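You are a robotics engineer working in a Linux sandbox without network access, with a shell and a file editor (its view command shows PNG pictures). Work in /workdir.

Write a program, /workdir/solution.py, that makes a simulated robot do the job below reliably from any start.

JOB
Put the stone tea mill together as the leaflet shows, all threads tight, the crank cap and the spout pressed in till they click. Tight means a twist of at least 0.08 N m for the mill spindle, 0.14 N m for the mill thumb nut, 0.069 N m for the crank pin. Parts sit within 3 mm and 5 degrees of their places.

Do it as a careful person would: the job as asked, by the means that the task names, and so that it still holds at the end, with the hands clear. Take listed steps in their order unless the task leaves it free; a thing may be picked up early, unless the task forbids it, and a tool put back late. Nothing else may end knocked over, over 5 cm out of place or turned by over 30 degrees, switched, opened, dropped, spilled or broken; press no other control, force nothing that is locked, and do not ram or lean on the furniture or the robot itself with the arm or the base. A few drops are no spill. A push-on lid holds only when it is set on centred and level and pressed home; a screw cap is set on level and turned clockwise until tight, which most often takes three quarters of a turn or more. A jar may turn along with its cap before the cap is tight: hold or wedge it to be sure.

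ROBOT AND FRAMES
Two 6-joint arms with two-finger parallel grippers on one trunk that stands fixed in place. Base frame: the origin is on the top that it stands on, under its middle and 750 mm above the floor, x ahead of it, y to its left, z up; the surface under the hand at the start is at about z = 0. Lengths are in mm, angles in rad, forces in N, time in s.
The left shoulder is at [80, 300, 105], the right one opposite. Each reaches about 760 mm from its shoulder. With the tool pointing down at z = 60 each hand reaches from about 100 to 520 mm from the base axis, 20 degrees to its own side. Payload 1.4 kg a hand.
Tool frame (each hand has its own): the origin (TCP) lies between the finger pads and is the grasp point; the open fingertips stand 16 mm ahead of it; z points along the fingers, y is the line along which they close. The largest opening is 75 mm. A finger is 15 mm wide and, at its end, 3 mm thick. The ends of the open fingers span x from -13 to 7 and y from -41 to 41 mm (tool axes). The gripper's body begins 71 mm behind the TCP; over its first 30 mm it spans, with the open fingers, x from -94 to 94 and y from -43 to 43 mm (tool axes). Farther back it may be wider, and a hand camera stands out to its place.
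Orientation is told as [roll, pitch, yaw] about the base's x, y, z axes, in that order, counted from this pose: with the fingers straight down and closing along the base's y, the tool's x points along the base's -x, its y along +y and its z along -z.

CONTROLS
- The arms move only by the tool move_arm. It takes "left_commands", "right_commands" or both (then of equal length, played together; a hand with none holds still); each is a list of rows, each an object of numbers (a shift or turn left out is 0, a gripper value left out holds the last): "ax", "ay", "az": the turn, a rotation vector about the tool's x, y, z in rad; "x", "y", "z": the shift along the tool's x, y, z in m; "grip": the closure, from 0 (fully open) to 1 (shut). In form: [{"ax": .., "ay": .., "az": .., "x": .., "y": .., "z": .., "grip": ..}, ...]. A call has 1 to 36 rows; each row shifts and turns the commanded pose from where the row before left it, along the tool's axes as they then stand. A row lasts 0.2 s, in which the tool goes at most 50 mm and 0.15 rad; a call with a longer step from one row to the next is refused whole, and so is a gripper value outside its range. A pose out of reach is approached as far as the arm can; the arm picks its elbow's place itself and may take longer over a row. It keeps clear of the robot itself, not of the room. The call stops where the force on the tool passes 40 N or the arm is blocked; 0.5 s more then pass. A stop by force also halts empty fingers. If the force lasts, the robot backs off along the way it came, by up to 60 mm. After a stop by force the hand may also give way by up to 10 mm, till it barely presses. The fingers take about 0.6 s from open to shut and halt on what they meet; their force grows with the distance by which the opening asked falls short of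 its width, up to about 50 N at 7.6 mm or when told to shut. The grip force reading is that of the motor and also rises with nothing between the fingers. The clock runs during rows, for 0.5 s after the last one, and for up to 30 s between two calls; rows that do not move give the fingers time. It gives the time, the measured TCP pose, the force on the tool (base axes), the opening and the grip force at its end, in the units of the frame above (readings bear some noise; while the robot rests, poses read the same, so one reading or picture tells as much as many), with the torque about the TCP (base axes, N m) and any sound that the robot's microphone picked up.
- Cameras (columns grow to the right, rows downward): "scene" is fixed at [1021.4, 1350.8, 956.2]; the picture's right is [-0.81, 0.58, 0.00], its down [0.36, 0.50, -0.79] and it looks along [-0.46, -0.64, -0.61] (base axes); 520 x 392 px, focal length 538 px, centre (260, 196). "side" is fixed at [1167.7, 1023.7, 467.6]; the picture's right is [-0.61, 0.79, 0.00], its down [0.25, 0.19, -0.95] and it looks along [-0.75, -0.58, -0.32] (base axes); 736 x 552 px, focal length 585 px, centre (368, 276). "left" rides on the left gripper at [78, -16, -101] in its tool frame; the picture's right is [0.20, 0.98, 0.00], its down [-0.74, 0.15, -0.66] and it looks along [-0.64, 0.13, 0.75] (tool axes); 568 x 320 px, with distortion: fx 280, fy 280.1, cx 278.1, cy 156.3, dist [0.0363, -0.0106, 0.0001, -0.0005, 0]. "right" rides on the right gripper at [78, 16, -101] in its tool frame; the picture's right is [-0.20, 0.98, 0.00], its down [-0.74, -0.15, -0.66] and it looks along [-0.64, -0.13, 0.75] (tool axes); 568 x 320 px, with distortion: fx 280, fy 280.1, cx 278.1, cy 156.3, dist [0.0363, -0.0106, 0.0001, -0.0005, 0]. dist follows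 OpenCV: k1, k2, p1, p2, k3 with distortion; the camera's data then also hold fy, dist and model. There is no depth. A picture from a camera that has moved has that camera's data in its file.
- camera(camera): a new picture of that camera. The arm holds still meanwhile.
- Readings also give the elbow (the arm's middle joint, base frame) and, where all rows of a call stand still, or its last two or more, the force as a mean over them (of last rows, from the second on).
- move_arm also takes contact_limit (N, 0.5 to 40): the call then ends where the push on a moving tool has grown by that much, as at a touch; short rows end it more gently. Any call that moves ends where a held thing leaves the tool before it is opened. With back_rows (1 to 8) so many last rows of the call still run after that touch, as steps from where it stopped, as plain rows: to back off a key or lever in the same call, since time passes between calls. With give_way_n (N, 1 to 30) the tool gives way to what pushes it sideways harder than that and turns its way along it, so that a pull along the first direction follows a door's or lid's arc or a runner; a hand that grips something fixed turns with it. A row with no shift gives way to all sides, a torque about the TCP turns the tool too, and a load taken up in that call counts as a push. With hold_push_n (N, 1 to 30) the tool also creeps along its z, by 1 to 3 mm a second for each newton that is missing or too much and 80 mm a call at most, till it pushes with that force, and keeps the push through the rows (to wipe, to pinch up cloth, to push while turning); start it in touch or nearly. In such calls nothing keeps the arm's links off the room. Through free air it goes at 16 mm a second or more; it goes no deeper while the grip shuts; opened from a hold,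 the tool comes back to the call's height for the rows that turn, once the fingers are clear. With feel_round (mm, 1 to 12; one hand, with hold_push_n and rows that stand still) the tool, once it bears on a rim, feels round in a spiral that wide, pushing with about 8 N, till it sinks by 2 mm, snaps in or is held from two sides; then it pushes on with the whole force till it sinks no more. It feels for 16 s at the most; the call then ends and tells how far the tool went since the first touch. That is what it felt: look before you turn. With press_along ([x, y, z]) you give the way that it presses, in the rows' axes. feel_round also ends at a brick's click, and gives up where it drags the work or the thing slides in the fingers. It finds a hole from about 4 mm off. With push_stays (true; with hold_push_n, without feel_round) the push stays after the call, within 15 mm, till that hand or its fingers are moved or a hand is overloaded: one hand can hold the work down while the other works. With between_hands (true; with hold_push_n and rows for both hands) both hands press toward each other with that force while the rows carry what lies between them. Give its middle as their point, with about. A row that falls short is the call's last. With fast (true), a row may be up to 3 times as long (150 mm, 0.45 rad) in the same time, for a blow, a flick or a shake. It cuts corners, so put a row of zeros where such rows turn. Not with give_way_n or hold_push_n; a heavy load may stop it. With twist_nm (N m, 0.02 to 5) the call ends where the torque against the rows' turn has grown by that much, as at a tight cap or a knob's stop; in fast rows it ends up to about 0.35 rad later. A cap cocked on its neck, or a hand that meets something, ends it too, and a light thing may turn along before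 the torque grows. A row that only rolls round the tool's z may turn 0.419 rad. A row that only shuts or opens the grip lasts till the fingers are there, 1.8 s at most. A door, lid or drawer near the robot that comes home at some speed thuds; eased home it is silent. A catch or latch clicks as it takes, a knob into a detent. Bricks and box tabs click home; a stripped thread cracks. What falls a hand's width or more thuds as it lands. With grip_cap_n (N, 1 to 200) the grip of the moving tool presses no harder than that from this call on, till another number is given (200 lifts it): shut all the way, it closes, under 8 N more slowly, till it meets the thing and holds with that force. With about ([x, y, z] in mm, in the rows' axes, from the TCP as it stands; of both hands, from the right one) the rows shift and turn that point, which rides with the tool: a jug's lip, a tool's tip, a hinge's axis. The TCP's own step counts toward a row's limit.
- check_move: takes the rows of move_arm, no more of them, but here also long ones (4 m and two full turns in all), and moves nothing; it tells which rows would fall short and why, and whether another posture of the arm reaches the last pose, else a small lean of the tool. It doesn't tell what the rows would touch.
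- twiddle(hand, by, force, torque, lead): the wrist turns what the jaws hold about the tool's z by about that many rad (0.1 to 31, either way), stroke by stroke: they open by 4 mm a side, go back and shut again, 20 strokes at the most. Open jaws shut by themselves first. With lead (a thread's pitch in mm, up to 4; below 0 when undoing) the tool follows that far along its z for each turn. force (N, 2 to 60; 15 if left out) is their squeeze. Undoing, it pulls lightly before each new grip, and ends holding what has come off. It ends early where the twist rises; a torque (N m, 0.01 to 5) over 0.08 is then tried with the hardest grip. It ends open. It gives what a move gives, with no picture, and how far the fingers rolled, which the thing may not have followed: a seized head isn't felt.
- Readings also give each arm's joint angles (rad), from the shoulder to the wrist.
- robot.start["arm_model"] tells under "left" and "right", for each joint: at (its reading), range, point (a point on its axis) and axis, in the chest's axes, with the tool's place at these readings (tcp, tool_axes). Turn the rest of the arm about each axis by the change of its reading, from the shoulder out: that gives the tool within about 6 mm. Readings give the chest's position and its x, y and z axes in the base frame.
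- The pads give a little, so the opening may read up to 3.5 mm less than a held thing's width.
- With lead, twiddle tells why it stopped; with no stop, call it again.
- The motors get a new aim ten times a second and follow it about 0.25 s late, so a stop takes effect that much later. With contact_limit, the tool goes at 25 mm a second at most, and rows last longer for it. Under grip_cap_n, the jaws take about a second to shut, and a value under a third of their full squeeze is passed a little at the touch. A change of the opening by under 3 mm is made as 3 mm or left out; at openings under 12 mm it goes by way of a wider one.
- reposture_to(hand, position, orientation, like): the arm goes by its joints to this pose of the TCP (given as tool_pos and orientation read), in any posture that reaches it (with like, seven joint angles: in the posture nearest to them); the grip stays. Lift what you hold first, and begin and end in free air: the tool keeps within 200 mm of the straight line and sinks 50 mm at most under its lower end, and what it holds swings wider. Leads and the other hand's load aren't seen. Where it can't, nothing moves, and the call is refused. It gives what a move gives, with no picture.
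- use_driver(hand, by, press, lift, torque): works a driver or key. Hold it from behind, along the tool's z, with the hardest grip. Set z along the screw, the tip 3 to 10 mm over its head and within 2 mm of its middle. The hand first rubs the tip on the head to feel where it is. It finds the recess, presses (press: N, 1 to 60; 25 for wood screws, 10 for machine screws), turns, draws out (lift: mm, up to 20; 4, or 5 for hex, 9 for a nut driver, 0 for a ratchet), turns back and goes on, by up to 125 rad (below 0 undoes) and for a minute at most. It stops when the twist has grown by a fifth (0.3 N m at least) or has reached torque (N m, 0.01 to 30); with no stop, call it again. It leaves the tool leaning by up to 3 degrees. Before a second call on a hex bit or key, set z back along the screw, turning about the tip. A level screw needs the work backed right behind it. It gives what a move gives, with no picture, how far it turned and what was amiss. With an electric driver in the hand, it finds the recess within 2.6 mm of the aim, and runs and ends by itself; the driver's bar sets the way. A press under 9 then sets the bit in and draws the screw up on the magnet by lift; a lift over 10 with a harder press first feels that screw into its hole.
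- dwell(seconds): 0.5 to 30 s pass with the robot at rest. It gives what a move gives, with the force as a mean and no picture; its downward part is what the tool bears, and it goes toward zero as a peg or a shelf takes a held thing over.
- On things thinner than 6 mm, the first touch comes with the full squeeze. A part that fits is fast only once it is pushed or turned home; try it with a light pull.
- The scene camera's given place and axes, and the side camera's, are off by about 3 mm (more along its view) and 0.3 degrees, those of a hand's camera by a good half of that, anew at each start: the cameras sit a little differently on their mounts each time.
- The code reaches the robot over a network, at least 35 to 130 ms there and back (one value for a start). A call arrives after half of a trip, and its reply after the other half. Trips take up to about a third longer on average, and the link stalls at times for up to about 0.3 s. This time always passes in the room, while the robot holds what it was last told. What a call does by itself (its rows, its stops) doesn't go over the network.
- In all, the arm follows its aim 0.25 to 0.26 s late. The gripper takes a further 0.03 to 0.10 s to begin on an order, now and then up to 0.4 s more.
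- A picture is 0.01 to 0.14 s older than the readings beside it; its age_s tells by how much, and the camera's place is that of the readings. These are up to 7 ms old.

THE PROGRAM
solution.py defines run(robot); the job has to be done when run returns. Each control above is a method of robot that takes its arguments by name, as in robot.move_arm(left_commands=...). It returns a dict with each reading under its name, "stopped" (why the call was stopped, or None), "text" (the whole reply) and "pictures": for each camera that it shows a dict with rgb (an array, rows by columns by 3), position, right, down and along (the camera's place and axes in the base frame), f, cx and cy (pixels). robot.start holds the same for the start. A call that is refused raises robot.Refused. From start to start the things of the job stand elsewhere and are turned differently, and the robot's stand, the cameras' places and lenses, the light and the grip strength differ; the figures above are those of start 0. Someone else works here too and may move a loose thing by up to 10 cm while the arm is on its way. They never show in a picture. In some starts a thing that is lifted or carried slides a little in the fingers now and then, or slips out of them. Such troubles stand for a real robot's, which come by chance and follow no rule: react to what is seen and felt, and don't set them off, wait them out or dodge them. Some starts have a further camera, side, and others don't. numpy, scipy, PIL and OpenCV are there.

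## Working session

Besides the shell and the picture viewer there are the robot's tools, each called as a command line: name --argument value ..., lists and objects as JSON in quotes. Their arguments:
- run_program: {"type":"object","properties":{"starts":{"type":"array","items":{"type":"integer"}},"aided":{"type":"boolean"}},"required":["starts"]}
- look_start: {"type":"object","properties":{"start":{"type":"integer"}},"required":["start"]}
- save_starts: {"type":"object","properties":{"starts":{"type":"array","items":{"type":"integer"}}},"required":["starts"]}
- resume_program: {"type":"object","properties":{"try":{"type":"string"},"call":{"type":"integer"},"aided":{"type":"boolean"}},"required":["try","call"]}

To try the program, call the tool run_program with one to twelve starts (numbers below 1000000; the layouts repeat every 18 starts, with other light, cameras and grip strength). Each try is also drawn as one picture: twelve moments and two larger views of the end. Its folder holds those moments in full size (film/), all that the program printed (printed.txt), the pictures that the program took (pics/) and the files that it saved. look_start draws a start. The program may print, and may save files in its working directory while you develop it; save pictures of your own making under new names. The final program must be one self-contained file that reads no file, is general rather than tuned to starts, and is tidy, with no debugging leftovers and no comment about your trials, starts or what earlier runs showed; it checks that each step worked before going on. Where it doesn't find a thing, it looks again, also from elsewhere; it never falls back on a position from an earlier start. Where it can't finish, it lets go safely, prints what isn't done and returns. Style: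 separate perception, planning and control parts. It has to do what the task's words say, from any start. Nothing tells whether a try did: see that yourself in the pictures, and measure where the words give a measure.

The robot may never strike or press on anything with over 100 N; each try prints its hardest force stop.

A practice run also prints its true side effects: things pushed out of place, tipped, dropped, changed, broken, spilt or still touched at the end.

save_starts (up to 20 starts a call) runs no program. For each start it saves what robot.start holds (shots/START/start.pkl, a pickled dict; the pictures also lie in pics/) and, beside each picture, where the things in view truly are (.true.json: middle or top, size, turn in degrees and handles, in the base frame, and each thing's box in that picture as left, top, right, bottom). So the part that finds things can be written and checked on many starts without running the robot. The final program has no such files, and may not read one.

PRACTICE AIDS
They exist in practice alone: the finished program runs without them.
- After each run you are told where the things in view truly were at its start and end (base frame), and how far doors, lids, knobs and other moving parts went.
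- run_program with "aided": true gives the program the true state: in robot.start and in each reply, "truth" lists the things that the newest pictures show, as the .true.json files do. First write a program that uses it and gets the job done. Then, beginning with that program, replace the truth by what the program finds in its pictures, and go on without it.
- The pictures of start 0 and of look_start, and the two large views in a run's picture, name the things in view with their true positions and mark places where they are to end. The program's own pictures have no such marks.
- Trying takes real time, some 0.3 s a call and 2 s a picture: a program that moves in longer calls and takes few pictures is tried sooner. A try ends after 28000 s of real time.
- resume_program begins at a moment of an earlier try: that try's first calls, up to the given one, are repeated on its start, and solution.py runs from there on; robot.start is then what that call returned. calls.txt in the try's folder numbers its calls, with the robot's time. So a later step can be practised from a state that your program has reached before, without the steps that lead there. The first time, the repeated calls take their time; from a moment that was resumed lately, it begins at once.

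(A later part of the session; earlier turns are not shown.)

```bash
cd /workdir; cat src/35_finding.py
```

```text
def tint(colours):
    """Redness, greenness and brightness, on a scale on which the exposure is a mere shift."""
    red, green, blue = np.moveaxis(np.log(np.asarray(colours, np.float32) + 10), -1, 0)
    return np.stack([red - blue, green - (red + blue) / 2, (red + green + blue) / 3], -1)


def likeness(colours, wanted):
    wanted = tint(wanted)
    misses = (tint(colours) - wanted) / (0.25 * np.abs(wanted) * (1, 0.6, 0) + (0.1, 0.03, 0.35))
    return 1 / (1 + (misses ** 2).sum(-1) / 6) ** 2


class Finder:
    """Finds things anywhere in a picture: patches of their colour are tried with their edges."""

    LARGE = (("leaflet",), ("mill base",), ("peg board",), ("paper cup", "other paper cup"))
    LEVELS = (0, 10, 17.4, 68.2, 100, 131.1)
    YAWS = np.arange(-180, 180, 15) * DEG
    CELLS = np.moveaxis(np.mgrid[80:500:5.0, -800:800:5.0, :1][..., 0], 0, -1)
    LIKELY, CERTAIN, CERTAIN_IF_LARGE = 0.5, 0.68, 0.8
    LOOK_ALIKES = {"powder sieve": 0.16}  # its rim fits the bowl's, too

    def __init__(self, scene, tools):
        self.scene, self.tools, self.scores = scene, tools, {}
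        self.feet = robot_feet(tool.kinematics.base for tool in tools)
        self.stands = [place[:2] for _, place in self.feet]
        self.dark, self.sightings = np.zeros((2, *self.CELLS.shape[:2]), np.float32)

    def scan(self, view):
        """Fit the things that are sure to a picture, and search it for all others, the large ones first."""
        scene = self.scene
        sure = [thing for thing in scene.in_view(view) if thing.trust == Thing.SURE and not thing.rides_on(Tool)]
        for thing in self.missed(view, scene.observe(view, sure, 0.5)):
            thing.trust = Thing.SIGHTED
        small = [name for name in PATCHES if name not in sum(self.LARGE, ())]
        for names in (*self.LARGE, small):
            things = [scene[name] for name in names]
            for thing in things:
                if thing.trust == Thing.LOST:
                    self._try_haunts(view, thing)
            self._search(view, [thing for thing in things if thing.trust < Thing.SURE])
        if scene["crank"].trust < Thing.SURE and not scene["crank"].lost:
            self._find_crank(view)
        self._note_gaps(view)
        self.stands += [point[:2] for thing in scene.found if thing.trust == Thing.SURE and not thing.parent
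                        for point in carry(thing.pose, thing.outline[thing.outline[:, 2] < 5])]

    def missed(self, view, shares):
        """Of the things on the table that were fitted to a picture, those that it should show but doesn't."""
        return [thing for thing, share in shares.items()
                if share < 0.2 and not thing.parent and self.shown(view, thing) > 0.95]

    def on_table(self, places):
        """Which places lie among those on which something has been seen to stand."""
        return Delaunay(self.stands).find_simplex(places[:, :2]) >= 0

    def flaws(self, places):
        """How likely the table is, round each place, to have a gap that a small part could fall into."""
        flaws = cv2.blur((self.dark + 0.05) / (self.sightings + 0.5), (17, 17))
        rows, columns = np.round((places - self.CELLS[0, 0])[:, :2] / 5).astype(int).T
        return flaws[rows.clip(0, len(flaws) - 1), columns.clip(0, flaws.shape[1] - 1)]

    def _note_gaps(self, view):
        camera = view.camera.pose
        shown = view.covers(camera, self.CELLS)
        shown[shown] = self.scene.open_to(camera[:3, 3], self.CELLS[shown], tolerance=3)
        brightness = (40 * tint(view.read(view.pixels(camera, self.CELLS)))[..., 2]).astype(np.uint8)
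        self.dark += shown & (brightness + 16.0 < cv2.medianBlur(brightness, 15))
        self.sightings += shown

    def _try_haunts(self, view, thing):
        before = self.scene.state
        for host, local in thing.haunts:
            if not host.lost:
                thing.put(host, local, spread(1, 2, 0.02, 0.03 * (thing.name in TURNED)))
                thing.trust = Thing.SURE
                if self.shown(view, thing) > 0.5 and self._sharp(view, thing):
                    share = self.scene.observe(view, [thing], 0).get(thing, 0)
                    if share * self._colour_fit(view, thing) ** 0.2 > self.LIKELY:
                        return
                self.scene.state = before

    def _find_crank(self, view):
        """Try the runner at every turn."""
        scene, runner, crank = self.scene, self.scene["runner stone"], self.scene["crank"]
        before, fits = scene.state, []
        for swing in np.arange(-180, 180, 10) * DEG:
            runner.loosen(spread(0, 0, 0, 0.05), twist=np.r_[0, 0, 0, 0, 0, swing])
            if self.shown(view, crank) > 0.4:
                shares = scene.observe(view, scene.family(crank), 0)
                fits.append((np.mean(list(shares.values()) or [0]), scene.state))
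            scene.state = before
        share, state = max(fits, key=lambda fit: fit[0], default=(0, before))
        if share >= self.CERTAIN and self._sharp(view, runner):
            scene.state, crank.trust = state, Thing.SURE

    def _search(self, view, things):
        """Let the things compete for the places at which the picture shows one of them. A thing that was
        sighted before keeps its pose, unless the picture shows it better or shows that it isn't there."""
        former = {thing: thing.pose for thing in things if thing.trust}
        expected = [thing for thing in former if self._sharp(view, thing) and self.shown(view, thing) > 0.9]
        for thing in things:
            thing.trust = Thing.LOST
        claims = [(0, thing, None, False) for thing in former if thing not in expected]
        for thing in things:
            for rest in thing.rests[:1] if thing.anchor is None else thing.rests:
                for score, frame, certain in self._matches(view, thing, rest, former.get(thing)):
                    stays = thing in former and separation(former[thing], frame)[0] < 50
                    better = (thing not in former or thing in expected or score > self.scores.get(thing, 0)
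                              or stays and certain)
                    if better or stays:
                        claims.append((score + 0.01 * (thing in former) * (1 if stays else -1), thing,
                                       frame if better else None, better and certain))
        for score, thing, frame, certain in sorted(claims, key=lambda claim: -claim[0]):
            if thing.trust == Thing.LOST and self._vacant(thing, thing.pose if frame is None else frame):
                if frame is not None:
                    self.scores[thing] = score
                    self._adopt(view, thing, frame)
                thing.trust = Thing.SURE if certain else Thing.SIGHTED

    def _adopt(self, view, thing, frame):
        """Take a thing to be at this pose and fit it there. Return how well the picture bears that out."""
        thing.trust = Thing.LOST
        raised = carry(frame, thing.corners)[:, 2].min() > 2
        support = self.scene.ground(carry(frame, [thing.middle]))[1][0] if raised else None
        thing.lay(frame, 20, 0.1)
        thing.trust, family = Thing.SIGHTED, self.scene.family(thing)
        shares = self.scene.observe(view, [thing], 0, near=True)
        if len(family) > 1:
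            shares.update(self.scene.observe(view, family, 0, near=True))
        if support:
            thing.hand_to(support, np.zeros(6))
        if thing not in shares or self.shown(view, thing) < 0.6:
            return 0.0
        own = min(shares[thing], self._hold(view, thing) + 0.25)
        riders = [shares[rider] for rider in family[1:] if rider in shares] + [0.3] * (len(shares) < len(family))
        return (own + np.mean(riders or own)) / 2 * self._colour_fit(view, thing) ** min(0.3, 12 / thing.size)

    def _hold(self, view, thing):
        """How firmly the matched edges pin a thing down, against the slide or turn that they resist least."""
        edges = self.scene.edges(view, [thing])[thing]
        moves = adjoint(shift(*carry(thing.pose, thing.middle))) * (1, 1, 1, 1, 1, 2 / thing.size)
        round_ = isinstance(thing.shape[0], Lathe) and abs(thing.rest[2, 2]) > 0.5
        return edges.hold(edges.matched(view), moves[:, (0, 1) if round_ else (0, 1, 5)]) if len(edges) else 0.0

    def shown(self, view, thing):
        """The share of a thing that lies open in the picture."""
        camera, points = view.camera.pose, carry(thing.pose, (3 * thing.corners + thing.middle) / 4)
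        return np.mean(view.covers(camera, points) & self._past_arms(camera[:3, 3], points)
                       & self.scene.open_to(camera[:3, 3], points, self.scene.family(thing)))

    def _past_arms(self, eye, points):
        """Which points no arm hides from the eye, leaving aside the links that carry the eye."""
        links = np.vstack([tool.kinematics.spheres(tool.angles[None])[0, :, :3] for tool in self.tools]) - eye
        links, rays = links[np.linalg.norm(links, axis=1) > 200], points - eye
        shares = (rays @ links.T / (rays ** 2).sum(1)[:, None]).clip(0, 1)
        return np.linalg.norm(shares[..., None] * rays[:, None] - links, axis=-1).min(1) > 36

    @staticmethod
    def _sharp(view, thing):
        scale = view.focal[0] / np.linalg.norm(carry(thing.pose, thing.middle) - view.camera.pose[:3, 3])
        return scale > 0.48 or scale * thing.size > 35

    @staticmethod
    def _colour_fit(view, thing):
        colour, middle, radius = thing.patch(thing.rest)
        points = carry(thing.pose, np.mgrid[-3:4, -3:4, -1:2].reshape(3, -1).T * radius / 4 + middle)
        camera = view.camera.pose
        fits = likeness(view.read(view.pixels(camera, points[None]))[0], colour)[view.covers(camera, points)]
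        return np.percentile(fits, 65) if len(fits) else 0.0

    def _vacant(self, thing, frame):
        points = carry(frame, 0.6 * thing.corners + 0.4 * thing.middle)
        return (all(solid.distance(points - place).min() > -8 for shape, place in self.feet for solid in shape)
                and all(other.distance(points).min() > -3 for other in self.scene.found))

    def _patches(self, view, thing, rest):
        """Where the picture shows the patch of a thing that lies in this way; the clearest first."""
        colour, middle, radius = thing.patch(rest)
        height = carry(rest, middle)[2]
        step, camera = max(radius / (8 if thing.name in CORES else 4), 3), view.camera.pose
        grid = np.mgrid[-60 - radius:700 + radius:step, -1050:1050:step, height:height + 1]
        grid = np.moveaxis(grid[..., 0], 0, -1)
        colours, covered = view.read(view.pixels(camera, grid)), view.covers(camera, grid)
        responses = []
        for wanted, size in [(colour, radius)] + ([CORES[thing.name]] if thing.name in CORES else []):
            like = (likeness(colours, wanted) * covered).astype(np.float32)
            inner, outer = (cv2.GaussianBlur(like, (0, 0), width * size / step) for width in (0.55, 1.4))
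            responses.append(np.maximum(inner - 0.8 * outer, 0))
        response = np.prod(responses, 0) ** (1 / len(responses)) * thing.nearness(grid)
        peaks = (response == cv2.dilate(response, np.ones((5, 5)))) & (response > 0.06)
        eye, levels = camera[:3, 3], np.array([0] if thing.anchor is None else self.LEVELS)
        rays = grid[peaks][np.argsort(-response[peaks])[:40], None] - eye
        places = (eye + rays * (1 - levels / (eye[2] - height))[:, None]).reshape(-1, 3)
        borne = np.abs(self.scene.ground(places)[0] + height - places[:, 2]) < 2
        return places[borne & self.scene.open_to(eye, places, tolerance=radius)]

    def _slide(self, view, thing, rest, frame, size, reach):
        """Slide a thing's edges over the picture, shrunk till the thing's radius is some size pixels, by up to
        reach times that radius. Return the best score and the pose that goes with it."""
        camera, middle = view.camera.pose, carry(frame, thing.middle)
        radius = thing.size * view.focal[0] / np.linalg.norm(middle - camera[:3, 3])
        level = max(0, round(np.log2(radius / size)))
        shape = thing.looks(rest) + (SHAPES["crank"] if thing.name == "runner stone" else [])
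        edges = Edges(view, camera, shape, frame, [(shape, frame)], spacing=2.5 * 2 ** level)
        if len(edges) < 12:
            return 0.0, frame
        reach = int(reach * radius / 2 ** level) + 2
        scores = cv2.GaussianBlur(edges.scores(view, reach, 70, level), (0, 0), 0.6)
        offset = (np.array(np.unravel_index(scores.argmax(), scores.shape))[::-1] - reach) * 2 ** level
        ray = camera[:3, :3] @ view.rays(view.pixels(camera, middle) + offset)[0]
        return scores.max(), shift(*camera[:3, 3] + ray * (middle[2] - camera[2, 3]) / ray[2] - middle) @ frame

    def _matches(self, view, thing, rest, former):
        """Poses at which the picture shows the thing, lying in this way, each with a score and with whether
        it is beyond doubt."""
        fallen, patch = rest is not thing.rests[0], carry(rest, thing.patch(rest)[1])
        yaws, swings, count = [0], [0], 10
        if thing.turns(rest):
            yaws, swings, count = self.YAWS, np.linspace(-7, 7, 5) * DEG, 5
        frames = [upright(*place, yaw) @ shift(*-patch) @ rest
                  for place in self._patches(view, thing, rest)[:count] for yaw in yaws]
        if former is not None and former[2, :3] @ rest[2, :3] > 0.8:
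            frames.append(former)
        slide, before, matches = partial(self._slide, view, thing, rest), self.scene.state, []
        rough = sorted((slide(frame, 16, 0.6) for frame in frames), key=lambda match: -match[0])
        for frame in itertools.islice((frame for score, frame in rough if score and self._vacant(thing, frame)), 4):
            outline, frame = max((slide(frame @ inverse(rest) @ upright(yaw=swing) @ rest, 40, 0.1)
                                  for swing in swings), key=lambda match: match[0])
            fit = self._adopt(view, thing, frame) - 0.25 * (1 - thing.nearness(frame[:3, 3]))
            fit -= 0.4 * max(0.5 - outline, 0)
            if fit >= self.LIKELY:
                score = fit + 0.4 * (max(outline, 0.5) - 0.7) - 0.07 * fallen - self.LOOK_ALIKES.get(thing.name, 0)
                certain = fit >= (self.CERTAIN_IF_LARGE if thing.size > 100 else self.CERTAIN)
                matches.append((score, frame, certain and self._sharp(view, thing)))
            self.scene.state = before
        return matches
```

```bash
cd /workdir; sed -n 1,330p src/60_job.py
```

```text
# ======================================================================================================
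# The job
# ======================================================================================================

class Skills:
    """Looking and moving about. One arm works at a time, while the other rests."""

    GOOD = 0.5
    SLIDE = np.array([2.0, 0.15, 2.5, 0.004, 0.04, 0.004])

    def __init__(self, robot):
        self.robot, self.scene = robot, Scene()
        self.arms, self.active = [Arm(robot, side, self.scene) for side in ("left", "right")], None
        self.overhead = Frame(self.scene.estimate)
        self.overhead.put(None, picture_pose(robot.start["pictures"]["scene"]), spread(3, 5, 0.005, 0.005))
        self.finder = Finder(self.scene, [arm.tool for arm in self.arms])
        self.planner = Planner(self.scene, self.arms, self.finder)
        self.mill, self.runner, self.crank = (self.scene[name] for name in ("mill base", "runner stone", "crank"))
        self.glances = Counter()

    # ---- looking -------------------------------------------------------------------------------------

    def calibrate(self, arm, view):
        """Fit the open fingers, which tells where the camera sits on the hand."""
        hand, view.hand, arm.fingers.shape = view.hand, None, finger_shape(arm.gap)
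        self.scene.observe(view, [arm.fingers], 0.55)
        view.hand = hand

    def guesses(self, thing):
        """Allow for a slight chance move of a thing, and list the larger ones that it may have made, each with
        its handicap. A held thing drops between the fingers or, less likely, tips there."""
        if isinstance(thing.parent, Tool):
            thing.loosen(0.08 * self.SLIDE, shift(*PAD))
            plumb = pose(turn((0, np.arctan2(*-thing.parent.pose[2, (0, 2)]), 0)), PAD)
            overlap = carry(thing.pose, thing.corners)[:, 2].max() - carry(thing.parent.pose, TIP)[2]
            drops = [(0.1, partial(thing.loosen, np.r_[0.1 * drop, 0.15, 1, 0.004, 0.002 * drop, 0.004], plumb,
                                   np.r_[0, 0, drop, 0, 0, 0])) for drop in np.arange(1.5, overlap, 2.0)]
            tips = [(0.18 + abs(swing) / 2, partial(thing.loosen, self.SLIDE, plumb, np.r_[0, 0, drop, 0, swing, 0]))
                    for swing in (0, 0.1, -0.1, 0.2, -0.2, 0.3, -0.3) for drop in (0, 5)]
            return drops + tips
        if thing is self.crank:
            self.runner.stir(0, 0, 0.02)
            swings = (0.1, -0.1, 0.22, -0.22, 0.34, -0.34)
            return [(0.1, partial(self.runner.stir, 0, 0, 0.05, swing)) for swing in swings]
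        thing.stir(0.5, 0.03, 0.005)
        swings = (0, np.pi) if thing.name == SPOUT or thing.fallen else (0,)
        return [(0.1, partial(thing.stir, 3.5, 0.1, 0.03, swing)) for swing in swings]

    def look(self, arm, *needed):
        """Take a picture and fit all that it shows; the needed things have to be found in it."""
        scene, view = self.scene, arm.view()
        guesses = {thing: self.guesses(thing) for thing in needed}
        groups = {thing: [thing] for thing in needed}
        if self.crank in needed:
            groups[self.crank] += [rider for rider in scene.family(self.crank)[1:] if rider not in needed]
        others = [thing for thing in scene.in_view(view)
                  if thing not in sum(groups.values(), []) and not thing.rides_on(arm.tool)]
        riders = [thing for thing in others if any(map(thing.rides_on, needed))]
        shares = scene.observe(view, [thing for thing in others if thing not in riders], self.GOOD)
        for thing in self.finder.missed(view, shares):
            self.doubt(thing)
        for thing in needed:
            held, least = thing.parent is arm.tool, 0.33 if thing is self.crank else 0.45
            share = scene.choose(view, groups[thing], guesses[thing], least)
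            if held and (share < 0.25 or not arm.holds):
                raise Trouble(f"the {thing.name} has slipped")
            if not held and share < least:
                self.doubt(thing)
                raise Trouble(f"the {thing.name} isn't where it was")
            thing.trust = Thing.SURE
        scene.observe(view, riders, self.GOOD)
        return view

    def bearers(self, thing):
        """The crank, if the thing goes round with it."""
        return [self.crank] * (thing is self.crank or thing.rides_on(self.crank))

    def doubt(self, thing):
        """Have a thing searched for again. One on a peg may have been moved with its board, or off its peg."""
        if thing.parent is self.scene["peg board"]:
            thing.anchor = thing.pose[:3, 3]
            self.doubt(thing.parent)
        thing.trust = Thing.LOST if thing.parent and thing is not self.crank else Thing.SIGHTED
        self.glances[thing] = 0

    def loaded(self, arm):
        return any(thing.parent is arm.tool for thing in self.scene.found)

    def look_out(self, arm, tool):
        self.travel(arm, tool, None if self.loaded(arm) else FULL_GAP)

    def inspect(self, thing):
        """Look at a thing from a place that shows it well."""
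        arm, tool = self.planner.close_up([(thing, thing.pose)], self.active)
        self.look_out(arm, tool)
        self.look(arm, thing)

    def leads(self, wanted):
        """The things that deserve a closer look, each with the pose at which to look for it."""
        leads = [(thing, thing.pose) for thing in self.scene.found
                 if thing.trust == Thing.SIGHTED and self.glances[thing] < (2 if thing.name in BYSTANDERS else 3)]
        for thing in wanted:
            haunts = [host.pose @ local for host, local in thing.haunts if not host.lost]
            if thing.trust == Thing.LOST and self.glances[thing] < len(haunts):
                leads.append((thing, haunts[self.glances[thing]]))
        return sorted(leads, key=lambda lead: (lead[0].name in BYSTANDERS, self.glances[lead[0]]))

    @reckoning()
    def survey(self, wanted):
        """Look round, from ever new places, until the wanted things are found and nothing is in doubt."""
        table = table_points(self.arms)
        seen, overhead_turn = np.zeros(len(table)), 4 if self.active else 0
        for count in range(30):
            lost = [thing for thing in wanted
                    if thing.lost or thing.trust < Thing.SURE and thing.name not in BYSTANDERS]
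            leads = self.leads(wanted)
            if not lost and not leads:
                return
            if count == overhead_turn:
                self.park()
                self.finder.scan(View(self.robot.camera(camera="scene")["pictures"]["scene"], self.overhead))
                continue
            if leads:
                self.glances[leads[0][0]] += 1
                arm, tool = self.planner.close_up(leads, self.active)
            else:
                middles = [thing.pose[:3, 3] for thing in lost + [self.mill] if thing.known][:1]
                worths = sum((1 / (1 + ((table - middle) ** 2).sum(1) / 200 ** 2) for middle in middles),
                             np.full(len(table), 0.05))
                detail = 0.9 if min(thing.size for thing in lost) < 60 else 0.4
                arm, tool, shown = self.planner.viewpoint(table, worths, seen, detail, self.active)
                if np.maximum(shown - seen, 0).sum() < 8:
                    return
                seen = np.maximum(seen, shown)
            arm.failures.append((tool, 1.0))
            with suppress(Blocked):
                self.look_out(arm, tool)
            self.finder.scan(self.active.view())

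    # ---- moving about --------------------------------------------------------------------------------

    def travel(self, arm, goal, gap=None, then=None):
        """Go to a pose by a clear way, if the robot can follow it and go on from there to the pose then."""
        if self.active not in (None, arm):
            self.park()
        self.active, arm.aim = arm, goal if then is None else then
        arm.resync()
        onward = [] if then is None else [arm.tool.reading_for(then)]
        take_off = [arm.pose, shift(z=30) @ arm.pose] if arm.lift < arm.tool.load else []
        ways = self.planner.room(arm).route(take_off[-1] if take_off else arm.pose, goal, max(gap or 0, arm.gap))
        for stops in itertools.islice(ways, 5):
            commands = arm.joint_path([*take_off, *stops], 26 if self.loaded(arm) else 42)
            if arm.allows(commands + onward):
                row = sum(separation(commands[0], command)[0] < 40 for command in commands[:-1][:6])
                arm.play(commands, {} if gap is None else {row: gap})
                arm.lift = arm.tool.load
                return arm.resync()
        raise Blocked(f"the {arm.side} arm has no clear way")

    def park(self):
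        if self.active:
            self.travel(self.active, rest_pose(self.active))
        self.active = None

    def reach_for(self, arm, thing, grasp, gap):
        """Bring the open hand round a thing; grasp is the tool's pose in the thing's frame."""
        planned = thing.pose @ grasp
        self.travel(arm, self.planner.room(arm).backed(planned, 70), gap, planned)
        self.calibrate(arm, self.look(arm, *self.bearers(thing), thing))
        distance, angle = separation(planned, thing.pose @ grasp)
        if distance > 15 or angle > 15 * DEG:
            raise Trouble(f"the {thing.name} lies otherwise than planned")
        arm.go(thing.pose @ grasp @ shift(z=-26))
        self.look(arm, thing)
        arm.go(thing.pose @ grasp @ shift(z=-6))
        arm.go(thing.pose @ grasp)
        arm.settle(thing.pose @ grasp, PAD, 1.3, 1.3, 2)

    def let_go(self, arm):
        if arm.lift:
            arm.play(arm.bearing(0.0))
        arm.tool.load = 0.0
        if arm.holds:
            arm.open(opening(arm.gap + 1, NARROW))
        arm.go(self.planner.room(arm).backed(arm.pose, 50), 15)


class Assembly(Skills):
    """The leaflet's steps. Each raises Trouble where it goes wrong, and can be taken up again from there."""

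    PATIENCE, FUMBLES = 12, 3
    PROBES = ((0, 0), (0, 0), (1.5, 0), (-1.5, 0), (0, 1.5), (0, -1.5), (3, 0), (-3, 0))

    def __init__(self, robot):
        super().__init__(robot)
        self.done, self.turned, self.fumbles = set(), 0.0, 0

    # ---- carrying ------------------------------------------------------------------------------------

    def pick(self, step, transfer):
        """Take a part and lift it. One that is taken askew turns its face toward the pads."""
        thing, arm, closing = self.scene[step.name], transfer.arm, transfer.grasp[:3, 1]
        self.reach_for(arm, thing, transfer.grasp, transfer.gap)
        if thing.anchor is None:
            thing.anchor = thing.pose[:3, 3]
        arm.close(step.force)
        if not arm.spans(transfer.width):
            self.doubt(thing)
            raise Trouble(f"the fingers missed the {thing.name}")
        face = closing * (np.abs(closing) > 0.7 if step.name == SPOUT or abs(closing[2]) > 0.7 else (1, 1, 0))
        support, askew, self.fumbles = thing.parent, np.cross(unit(face), closing) @ transfer.grasp[:3, :3], 0
        thing.hand_to(arm.tool, spread(0.4, 0.3, 0.01, 0))
        thing.loosen(np.r_[0, 1.5, 0, np.abs(askew) / 2 + (0.01, 0, 0.01)], shift(*PAD), np.r_[0, 0, 0, askew / 2])
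        thing.loosen(spread(0, 0, 0, 0.02 * (thing.name in TURNED)))
        if support is self.scene["peg board"]:
            support.loosen(spread(1.5, 0, 0, 0.02))
        if self.lift(step, arm):
            self.look(arm, thing)

    def lift(self, step, arm):
        """Raise the held part straight off what it stands on, and tell whether that was done. A heavy one on the
        table is taken up only as it is carried off, since the outstretched arm can't hold it still."""
        thing = self.scene[step.name]
        beside, above, _ = self.misfit(step)
        arm.tool.load, arm.lift_point = step.weight, carry(thing.local, (0, 0, thing.middle[2]))
        if step.weight and beside >= 15:
            return False
        rise = step.clear - above if beside < 15 else 40 - thing.pose[2, 3] if thing.pose[2, 3] < 25 else 15
        start, taut = arm.pose, arm.bearing(step.weight)
        arm.play(taut + straight(taut[-1], shift(z=np.clip(rise, 0, 16)) @ taut[-1], 4))
        if rise > 16:
            arm.go(shift(z=rise) @ start)
        return True

    def put_down(self, step, arm, stop):
        """Leave the held part on the table; unseen if the pictures keep failing to tell how it lies in the hand."""
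        thing = self.scene[step.name]
        self.travel(arm, shift(z=30) @ stop @ inverse(thing.local), then=stop @ inverse(thing.local))
        if self.fumbles < self.FUMBLES:
            self.look(arm, thing)
        arm.go(shift(z=8) @ stop @ inverse(thing.local))
        arm.slide((stop[2, 3] - 3 - thing.pose[2, 3]) * UP, 4)
        thing.settle()
        self.let_go(arm)

    def set_on(self, step, arm, landing):
        """Lower the held part onto its seat. Where it stops at the mouth, probe round about."""
        thing, host = self.scene[step.name], self.scene[step.host]

        def goal(height, aside=(0, 0)):
            tool = self.planner.seat(step) @ shift(step.out, 0, height) @ landing @ inverse(thing.local)
            back = unit(tool[:3, 0] * (1, 1, 0))
            return shift(*aside[0] * back + aside[1] * np.cross(UP, back)) @ tool

        def line_up(tool, tolerance):
            arm.go(tool)
            arm.settle(tool, thing.local[:3, 3], tolerance, 2.5)

        def lower(height, pace):
            arm.slide((height - self.misfit(step)[1]) * UP, pace)

        def entered():
            beside, above, _ = self.misfit(step)
            return self.clicked(step) or beside < 7 and above < max(step.mouth - 3, (step.mouth + step.rest) / 2)

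        self.travel(arm, goal(step.clear), then=goal(step.rest))
        self.look(arm, thing, self.mill, *self.bearers(host))
        if step.clear > step.mouth + 20:
            line_up(goal(step.clear - 4), 2.0)
        for aside in self.PROBES:
            line_up(goal(step.mouth + 6), 1.5)
            self.look(arm, thing, *self.bearers(host))
            line_up(goal(step.mouth + 3, aside), 0.7)
            lower(step.mouth - 8, 3)
            if step.snug:
                self.push(arm, thing.local[:3, 3], 32, lambda force: force >= 8 and not entered())
            if entered():
                break
        else:
            raise Jammed(f"the {thing.name} doesn't go on the {host.name}")
        if step.out:
            arm.slide(-(step.out + 3) * self.mill.pose[:3, 0], 2)
        while self.misfit(step)[1] > step.rest + 14:
            height = self.misfit(step)[1] - 11
            arm.go(goal(height), 4)
            if self.misfit(step)[1] > height + 7:
                arm.relax()
                break
        else:
            lower(min(step.rest - 4, self.misfit(step)[1]), 6)
        here = inverse(host.pose) @ thing.pose
        thing.put(host, upright(*step.seat, yaw_of(here)) @ shift(z=np.clip(self.misfit(step)[1], 0, step.rest + 1)),
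                  spread(0.7 + step.out, 2, 0.015, 0.02 * (thing.name in TURNED)))
        self.let_go(arm)

    def misfit(self, step):
        """How far a part lies beside its seat and above it, and how much it tilts."""
        here = inverse(self.planner.seat(step)) @ self.scene[step.name].pose
        return np.hypot(*here[:2, 3]), here[2, 3], tilt_of(here)

    def seated(self, step):
        thing, (beside, above, tilt) = self.scene[step.name], self.misfit(step)
        slack = 2 if step.finish == "press" else 1
        return thing.parent is self.scene[step.host] and (self.clicked(step) or (
            beside < 4.5 and -4 < above < step.rest + 3.5 * slack and tilt < 5 * DEG * slack))

    def clicked(self, step):
        return step.finish == "press" and any(arm.clicked for arm in self.arms)

    def bring(self, step):
        """Take a part to its seat, by way of the table where no single grasp serves or a grasp keeps failing."""
        thing, seat = self.scene[step.name], (self.scene[step.host], shift(*step.seat) @ shift(z=step.rest))
        self.turned = 0.0
        for _ in range(7):
            stop, fallen = None, False
            if thing.rides_on(Tool):
                arm, = (arm for arm in self.arms if arm.tool is thing.parent)
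            else:
                transfer = self.planner.transfer(step)
                arm, stop, fallen = transfer.arm, transfer.stop, thing.fallen
                self.pick(step, transfer)
            fit = stop is None and self.fumbles < self.FUMBLES and arm.spans(step.width)
            landing = self.planner.landing(step, arm) if fit else None
            if landing is None:
                self.put_down(step, arm, self.planner.put_aside(step, arm) if stop is None else stop)
                if self.fumbles >= self.FUMBLES:
                    self.doubt(thing)
                    raise Trouble(f"the {thing.name} didn't lie well in the hand")
                if fallen:
                    self.look(arm, thing)
```

```bash
cd /workdir; sed -n 331,600p src/60_job.py
```

```text
                continue
            thing.haunts = [seat] + [haunt for haunt in thing.haunts if haunt[0] is not seat[0]]
            self.set_on(step, arm, landing)
            self.look(arm, *self.bearers(thing), thing)
            if self.seated(step):
                return
            break
        raise Trouble(f"the {thing.name} isn't on its seat")

    # ---- turning and pressing ------------------------------------------------------------------------

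    @staticmethod
    def arc(arm, place, grasp, start, end, angle=0.14):
        """Commands that swing the hand round the upright axis through a place."""
        lag = (arm.command - arm.tool.reading)[2, 3]
        azimuths = np.linspace(start, end, 2 + int(abs(end - start) / angle))[1:]
        return [shift(z=lag) @ arm.tool.reading_for(upright(*place, azimuth) @ grasp) for azimuth in azimuths]

    def take_for_turning(self, step, gap):
        """Bring an open hand round a seated part. Return the arm, the tool's pose at azimuth 0 over the part's
        foot, and the least, the present and the greatest azimuth."""
        thing = self.scene[step.name]
        arm, lean, *ends = self.planner.strokes(step)
        grasp, middle = hold(step.tip, lean), np.mean(ends)
        self.reach_for(arm, thing, inverse(thing.pose) @ upright(*thing.pose[:3, 3], middle) @ grasp, gap)
        for k, way in enumerate((-1, 1)):
            while not arm.allows(self.arc(arm, thing.pose[:3, 3], grasp, middle, ends[k] + 0.05 * way)):
                ends[k] -= 0.15 * way
                if (ends[k] - middle) * way < 0:
                    raise Blocked(f"the {arm.side} arm can't turn the {thing.name}")
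        return arm, grasp, ends[0], middle, ends[1]

    def screw(self, step):
        """Turn a part stroke by stroke until it is down and the twist has stayed high for three strokes."""
        thing, gap = self.scene[step.name], step.width + 18
        arm, grasp, low, middle, high = self.take_for_turning(step, gap)

        def tool(azimuth):
            return upright(*thing.pose[:3, 3], azimuth) @ grasp

        def azimuth():
            return middle + wrap(yaw_of(arm.pose @ inverse(grasp)) - middle)

        start, firm = middle, 0
        for count in range(20 + int(50 / (high - low))):
            arm.close(step.force)
            if not arm.spans(step.width):
                self.doubt(thing)
                raise Trouble(f"the fingers missed the {thing.name}")
            end = max(low, start - 0.45) if firm else low
            why = arm.attempt([arm.command] + self.arc(arm, thing.pose[:3, 3], grasp, start, end),
                              **({} if firm else dict(twist_nm=0.12)))
            if why and "torque" not in why:
                raise Blocked(f"the {arm.side} arm {why}")
            turned = start - azimuth()
            self.turned += turned
            firm = firm + 1 if why or arm.sense("ft_torque")[2] > 0.13 else 0
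            if not firm and self.misfit(step)[1] > 0:
                thing.nominal = shift(z=-0.9 * turned / (2 * np.pi)) @ thing.nominal
            if count % 4 == 0 or firm:
                thing.loosen(spread(0.3, 0.5, 0.005, 0))
                self.look(arm, *self.bearers(thing))
            if firm >= 3:
                if self.turned > 5.5 * 2 * np.pi or self.misfit(step)[1] < 1.5:
                    return self.let_go(arm)
                firm = 0
            arm.open(gap)
            start = min(high, azimuth() + 0.45) if firm else high
            arm.play(straight(arm.command, arm.command_for(tool(azimuth())))
                     + self.arc(arm, thing.pose[:3, 3], grasp, azimuth(), start, 0.25), fast=True)
            arm.settle(tool(start), PAD, 2.2, 1.5, 1)
        raise Trouble(f"the {thing.name} doesn't get tight")

    def align(self, step):
        """Turn the runner by its hub until the crank points away from the spout."""
        for _ in range(6):
            self.inspect(self.crank)
            miss = wrap(yaw_of(self.mill.pose) - yaw_of(self.runner.pose))
            if abs(miss) < (6 if step is RUNNER else 2.5) * DEG:
                return
            arm, grasp, low, middle, high = self.take_for_turning(RUNNER, opening(RUNNER.width))
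            swing, place = np.clip(miss, low - high, high - low), self.runner.pose[:3, 3]
            start = np.clip(middle, low - min(swing, 0), high - max(swing, 0))
            arm.play([arm.command] + self.arc(arm, place, grasp, middle, start))
            arm.close(45)
            self.runner.loosen(spread(0.3, 0.2, 0.003, 0.05), twist=np.r_[0, 0, 0, 0, 0, 0.93 * swing])
            arm.play(self.arc(arm, place, grasp, start, start + swing))
            arm.open(opening(RUNNER.width))
            arm.play(self.arc(arm, place, grasp, start + swing, middle))
            self.let_go(arm)
        raise Trouble("the crank doesn't turn")

    def swing(self, _step):
        """Where no hand could bring the spout in level, push the mill round by its board's front corner."""
        for _ in range(3):
            angle = self.planner.swing()
            if abs(angle) < DEG:
                return
            self.shove(angle)

    def shove(self, angle):
        """Keep asking the hand to be a little inside the board: the push grows until the mill gives way."""
        mill, way = self.mill, np.sign(angle)
        arm, tool = self.planner.shove(angle)
        goal, lever = yaw_of(mill.pose) + angle, carry(tool, TIP)[0] - PIVOT[0, 3]

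        def inside(depth, height=0.0):
            return mill.pose @ shift(0, way * depth, height) @ tool

        self.travel(arm, self.planner.room(arm).backed(inside(-16, 20), 30), 0.0, inside(-16))
        self.look(arm, mill)
        arm.go(inside(-16, 20))
        arm.go(inside(-16), 8)
        arm.settle(inside(-16), TIP, 3, 1.5)
        arm.go(inside(0), 6)
        for _ in range(14 + int(abs(angle) * lever / 6)):
            arm.go(inside(10), 6)
            _, depth, rise = carry(inverse(mill.pose) @ arm.pose, TIP) - carry(tool, TIP)
            if rise > 8:
                break
            swing = way * max(way * depth, 0) / lever
            mill.loosen(spread(30, 0, 0, 0.12) * np.sqrt(swing * angle), mill.local @ PIVOT, np.r_[[0] * 5, swing])
            if way * wrap(goal - yaw_of(mill.pose)) < DEG:
                break
        arm.relax()
        arm.go(inside(-14))
        arm.go(inside(-14, 25))
        with suppress(Trouble):
            self.inspect(mill)
        self.survey([mill])

    @staticmethod
    def push(arm, point, most, enough=lambda force: False):
        """Press down at a point of the tool, harder and harder, until it clicks or the hand slips off."""
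        start = carry(arm.pose, point)
        for force in range(4, most + 1, 4):
            if arm.clicked or arm.attempt(arm.bearing(-force, point)) or enough(force):
                break
            if np.linalg.norm(carry(arm.pose, point) - start) > 12 + force / 3 or arm.sense("ft_force")[2] > 34:
                break
        arm.attempt(arm.bearing(0.0))

    def press(self, step):
        """Push a part home with the shut fingertips."""
        thing = self.scene[step.name]
        if not self.clicked(step):
            arm, tool = self.planner.poke(step)
            above = self.planner.seat(step) @ shift(z=20) @ tool
            self.travel(arm, self.planner.room(arm).backed(above, 25), 0.0, self.planner.seat(step) @ tool)
            self.look(arm, *self.bearers(thing), thing)
            above = self.planner.seat(step) @ shift(z=14) @ tool
            arm.go(above)
            arm.settle(above, TIP, 1.0, 3)
            arm.go(self.planner.seat(step) @ tool, 5)
            self.push(arm, TIP, 44)
            arm.slide(20 * UP)
            arm.go(self.planner.room(arm).backed(arm.pose, 30))
            thing.loosen(spread(1, 2, 0.03, 0))
            self.look(arm, *self.bearers(thing), thing)
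        if not self.clicked(step):
            raise Trouble(f"the {thing.name} doesn't click")

    # ---- the steps -----------------------------------------------------------------------------------

    @reckoning()
    def work(self, step):
        """Do what is left of a step."""
        thing = self.scene[step.name]
        self.survey([self.mill, thing])
        for needed in (self.mill, thing):
            if needed.lost:
                for other in [other for other in self.scene.found if not other.parent]:
                    self.doubt(other)
                raise Missing(f"the {needed.name} isn't to be found")
        if self.seated(step):
            self.inspect(thing)
        if not self.seated(step):
            self.done.discard(step)
            if step.prepare and not thing.rides_on(Tool):
                getattr(self, step.prepare)(step)
            self.bring(step)
        if step not in self.done:
            if step.finish:
                getattr(self, step.finish)(step)
            turn_left = yaw_of(thing.local) * (step is RUNNER)
            thing.put(thing.parent, upright(*step.seat, turn_left), spread(0.4, 0.4, 0.004, 0.02 * (step is RUNNER)))
            self.done.add(step)

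    def recover(self, step, trouble):
        """Get the working hand clear, and note what has become of the part."""
        arm, thing = self.active, self.scene[step.name]
        if isinstance(trouble, Stuck):
            self.scene.forget_unsure()
            if not thing.rides_on(Tool):
                return self.doubt(thing)
        if arm is None:
            return
        if arm.aim is not None:
            arm.failures.append((arm.aim, 2 * BARRED if isinstance(trouble, Blocked) else 2.0))
        held = thing.parent is arm.tool
        arm.pause()
        if arm.strain > 10:
            arm.relax()
        if held:
            if arm.holds:
                self.fumbles += max(trouble.weight, 1)
                return self.lift(step, arm)
            thing.put(None, shift(*thing.pose[:2, 3]), np.zeros(6))
            thing.trust, self.glances[thing] = Thing.LOST, 0
        if held or self.planner.room(arm).judge(arm.pose[None], FULL_GAP)[0][0] < 25:
            self.let_go(arm)

    def fit(self, step):
        """Work at a step until it is done. Return what stands in the way, or None."""
        for arm in self.arms:
            arm.failures, arm.clicked = [], False
        patience = self.PATIENCE
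        while True:
            try:
                return self.work(step)
            except Trouble as trouble:
                with suppress(Trouble):
                    self.recover(step, trouble)
                patience -= trouble.weight
                if patience <= 0:
                    return trouble

    def review(self, step):
        """Look at a loose part once more, and put it back if it has been moved. Return what is amiss, or None."""
        thing = self.scene[step.name]
        with suppress(Trouble):
            return self.inspect(thing)
        with suppress(Trouble):
            self.survey([thing])
        if thing.lost:
            return Trouble("it can't be seen on its seat")
        return self.fit(step) if self.misfit(step)[0] > 15 else None

    def leave(self):
        """Put down what is still held, and take the hands away."""
        for step, arm, _ in itertools.product(STEPS, self.arms, range(self.FUMBLES + 2)):
            try:
                if self.scene[step.name].parent is arm.tool:
                    self.put_down(step, arm, self.planner.put_aside(step, arm))
            except Trouble as trouble:
                with suppress(Trouble):
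                    self.recover(step, trouble)
        with suppress(Trouble):
            self.park()

    def run(self):
        with suppress(Trouble), reckoning():
            self.finder.scan(View(self.robot.start["pictures"]["scene"], self.overhead))
        for arm in self.arms:
            arm.attempt(straight(arm.command, rest_pose(arm)))
        with suppress(Trouble):
            self.survey(list(self.scene.things.values()))
        for act, step in [(self.fit, step) for step in STEPS] + [(self.review, LID), (self.review, SIEVE)]:
            trouble = act(step)
            if trouble:
                self.done.discard(step)
                print(f"Stopped at the {step.name}: {trouble}.")
                break
        self.leave()
        missing = [step.name for step in STEPS if step not in self.done]
        print("Not fitted: " + ", ".join(missing) + "." if missing else "The mill is put together.")


def run(robot):
    Assembly(robot).run()
```

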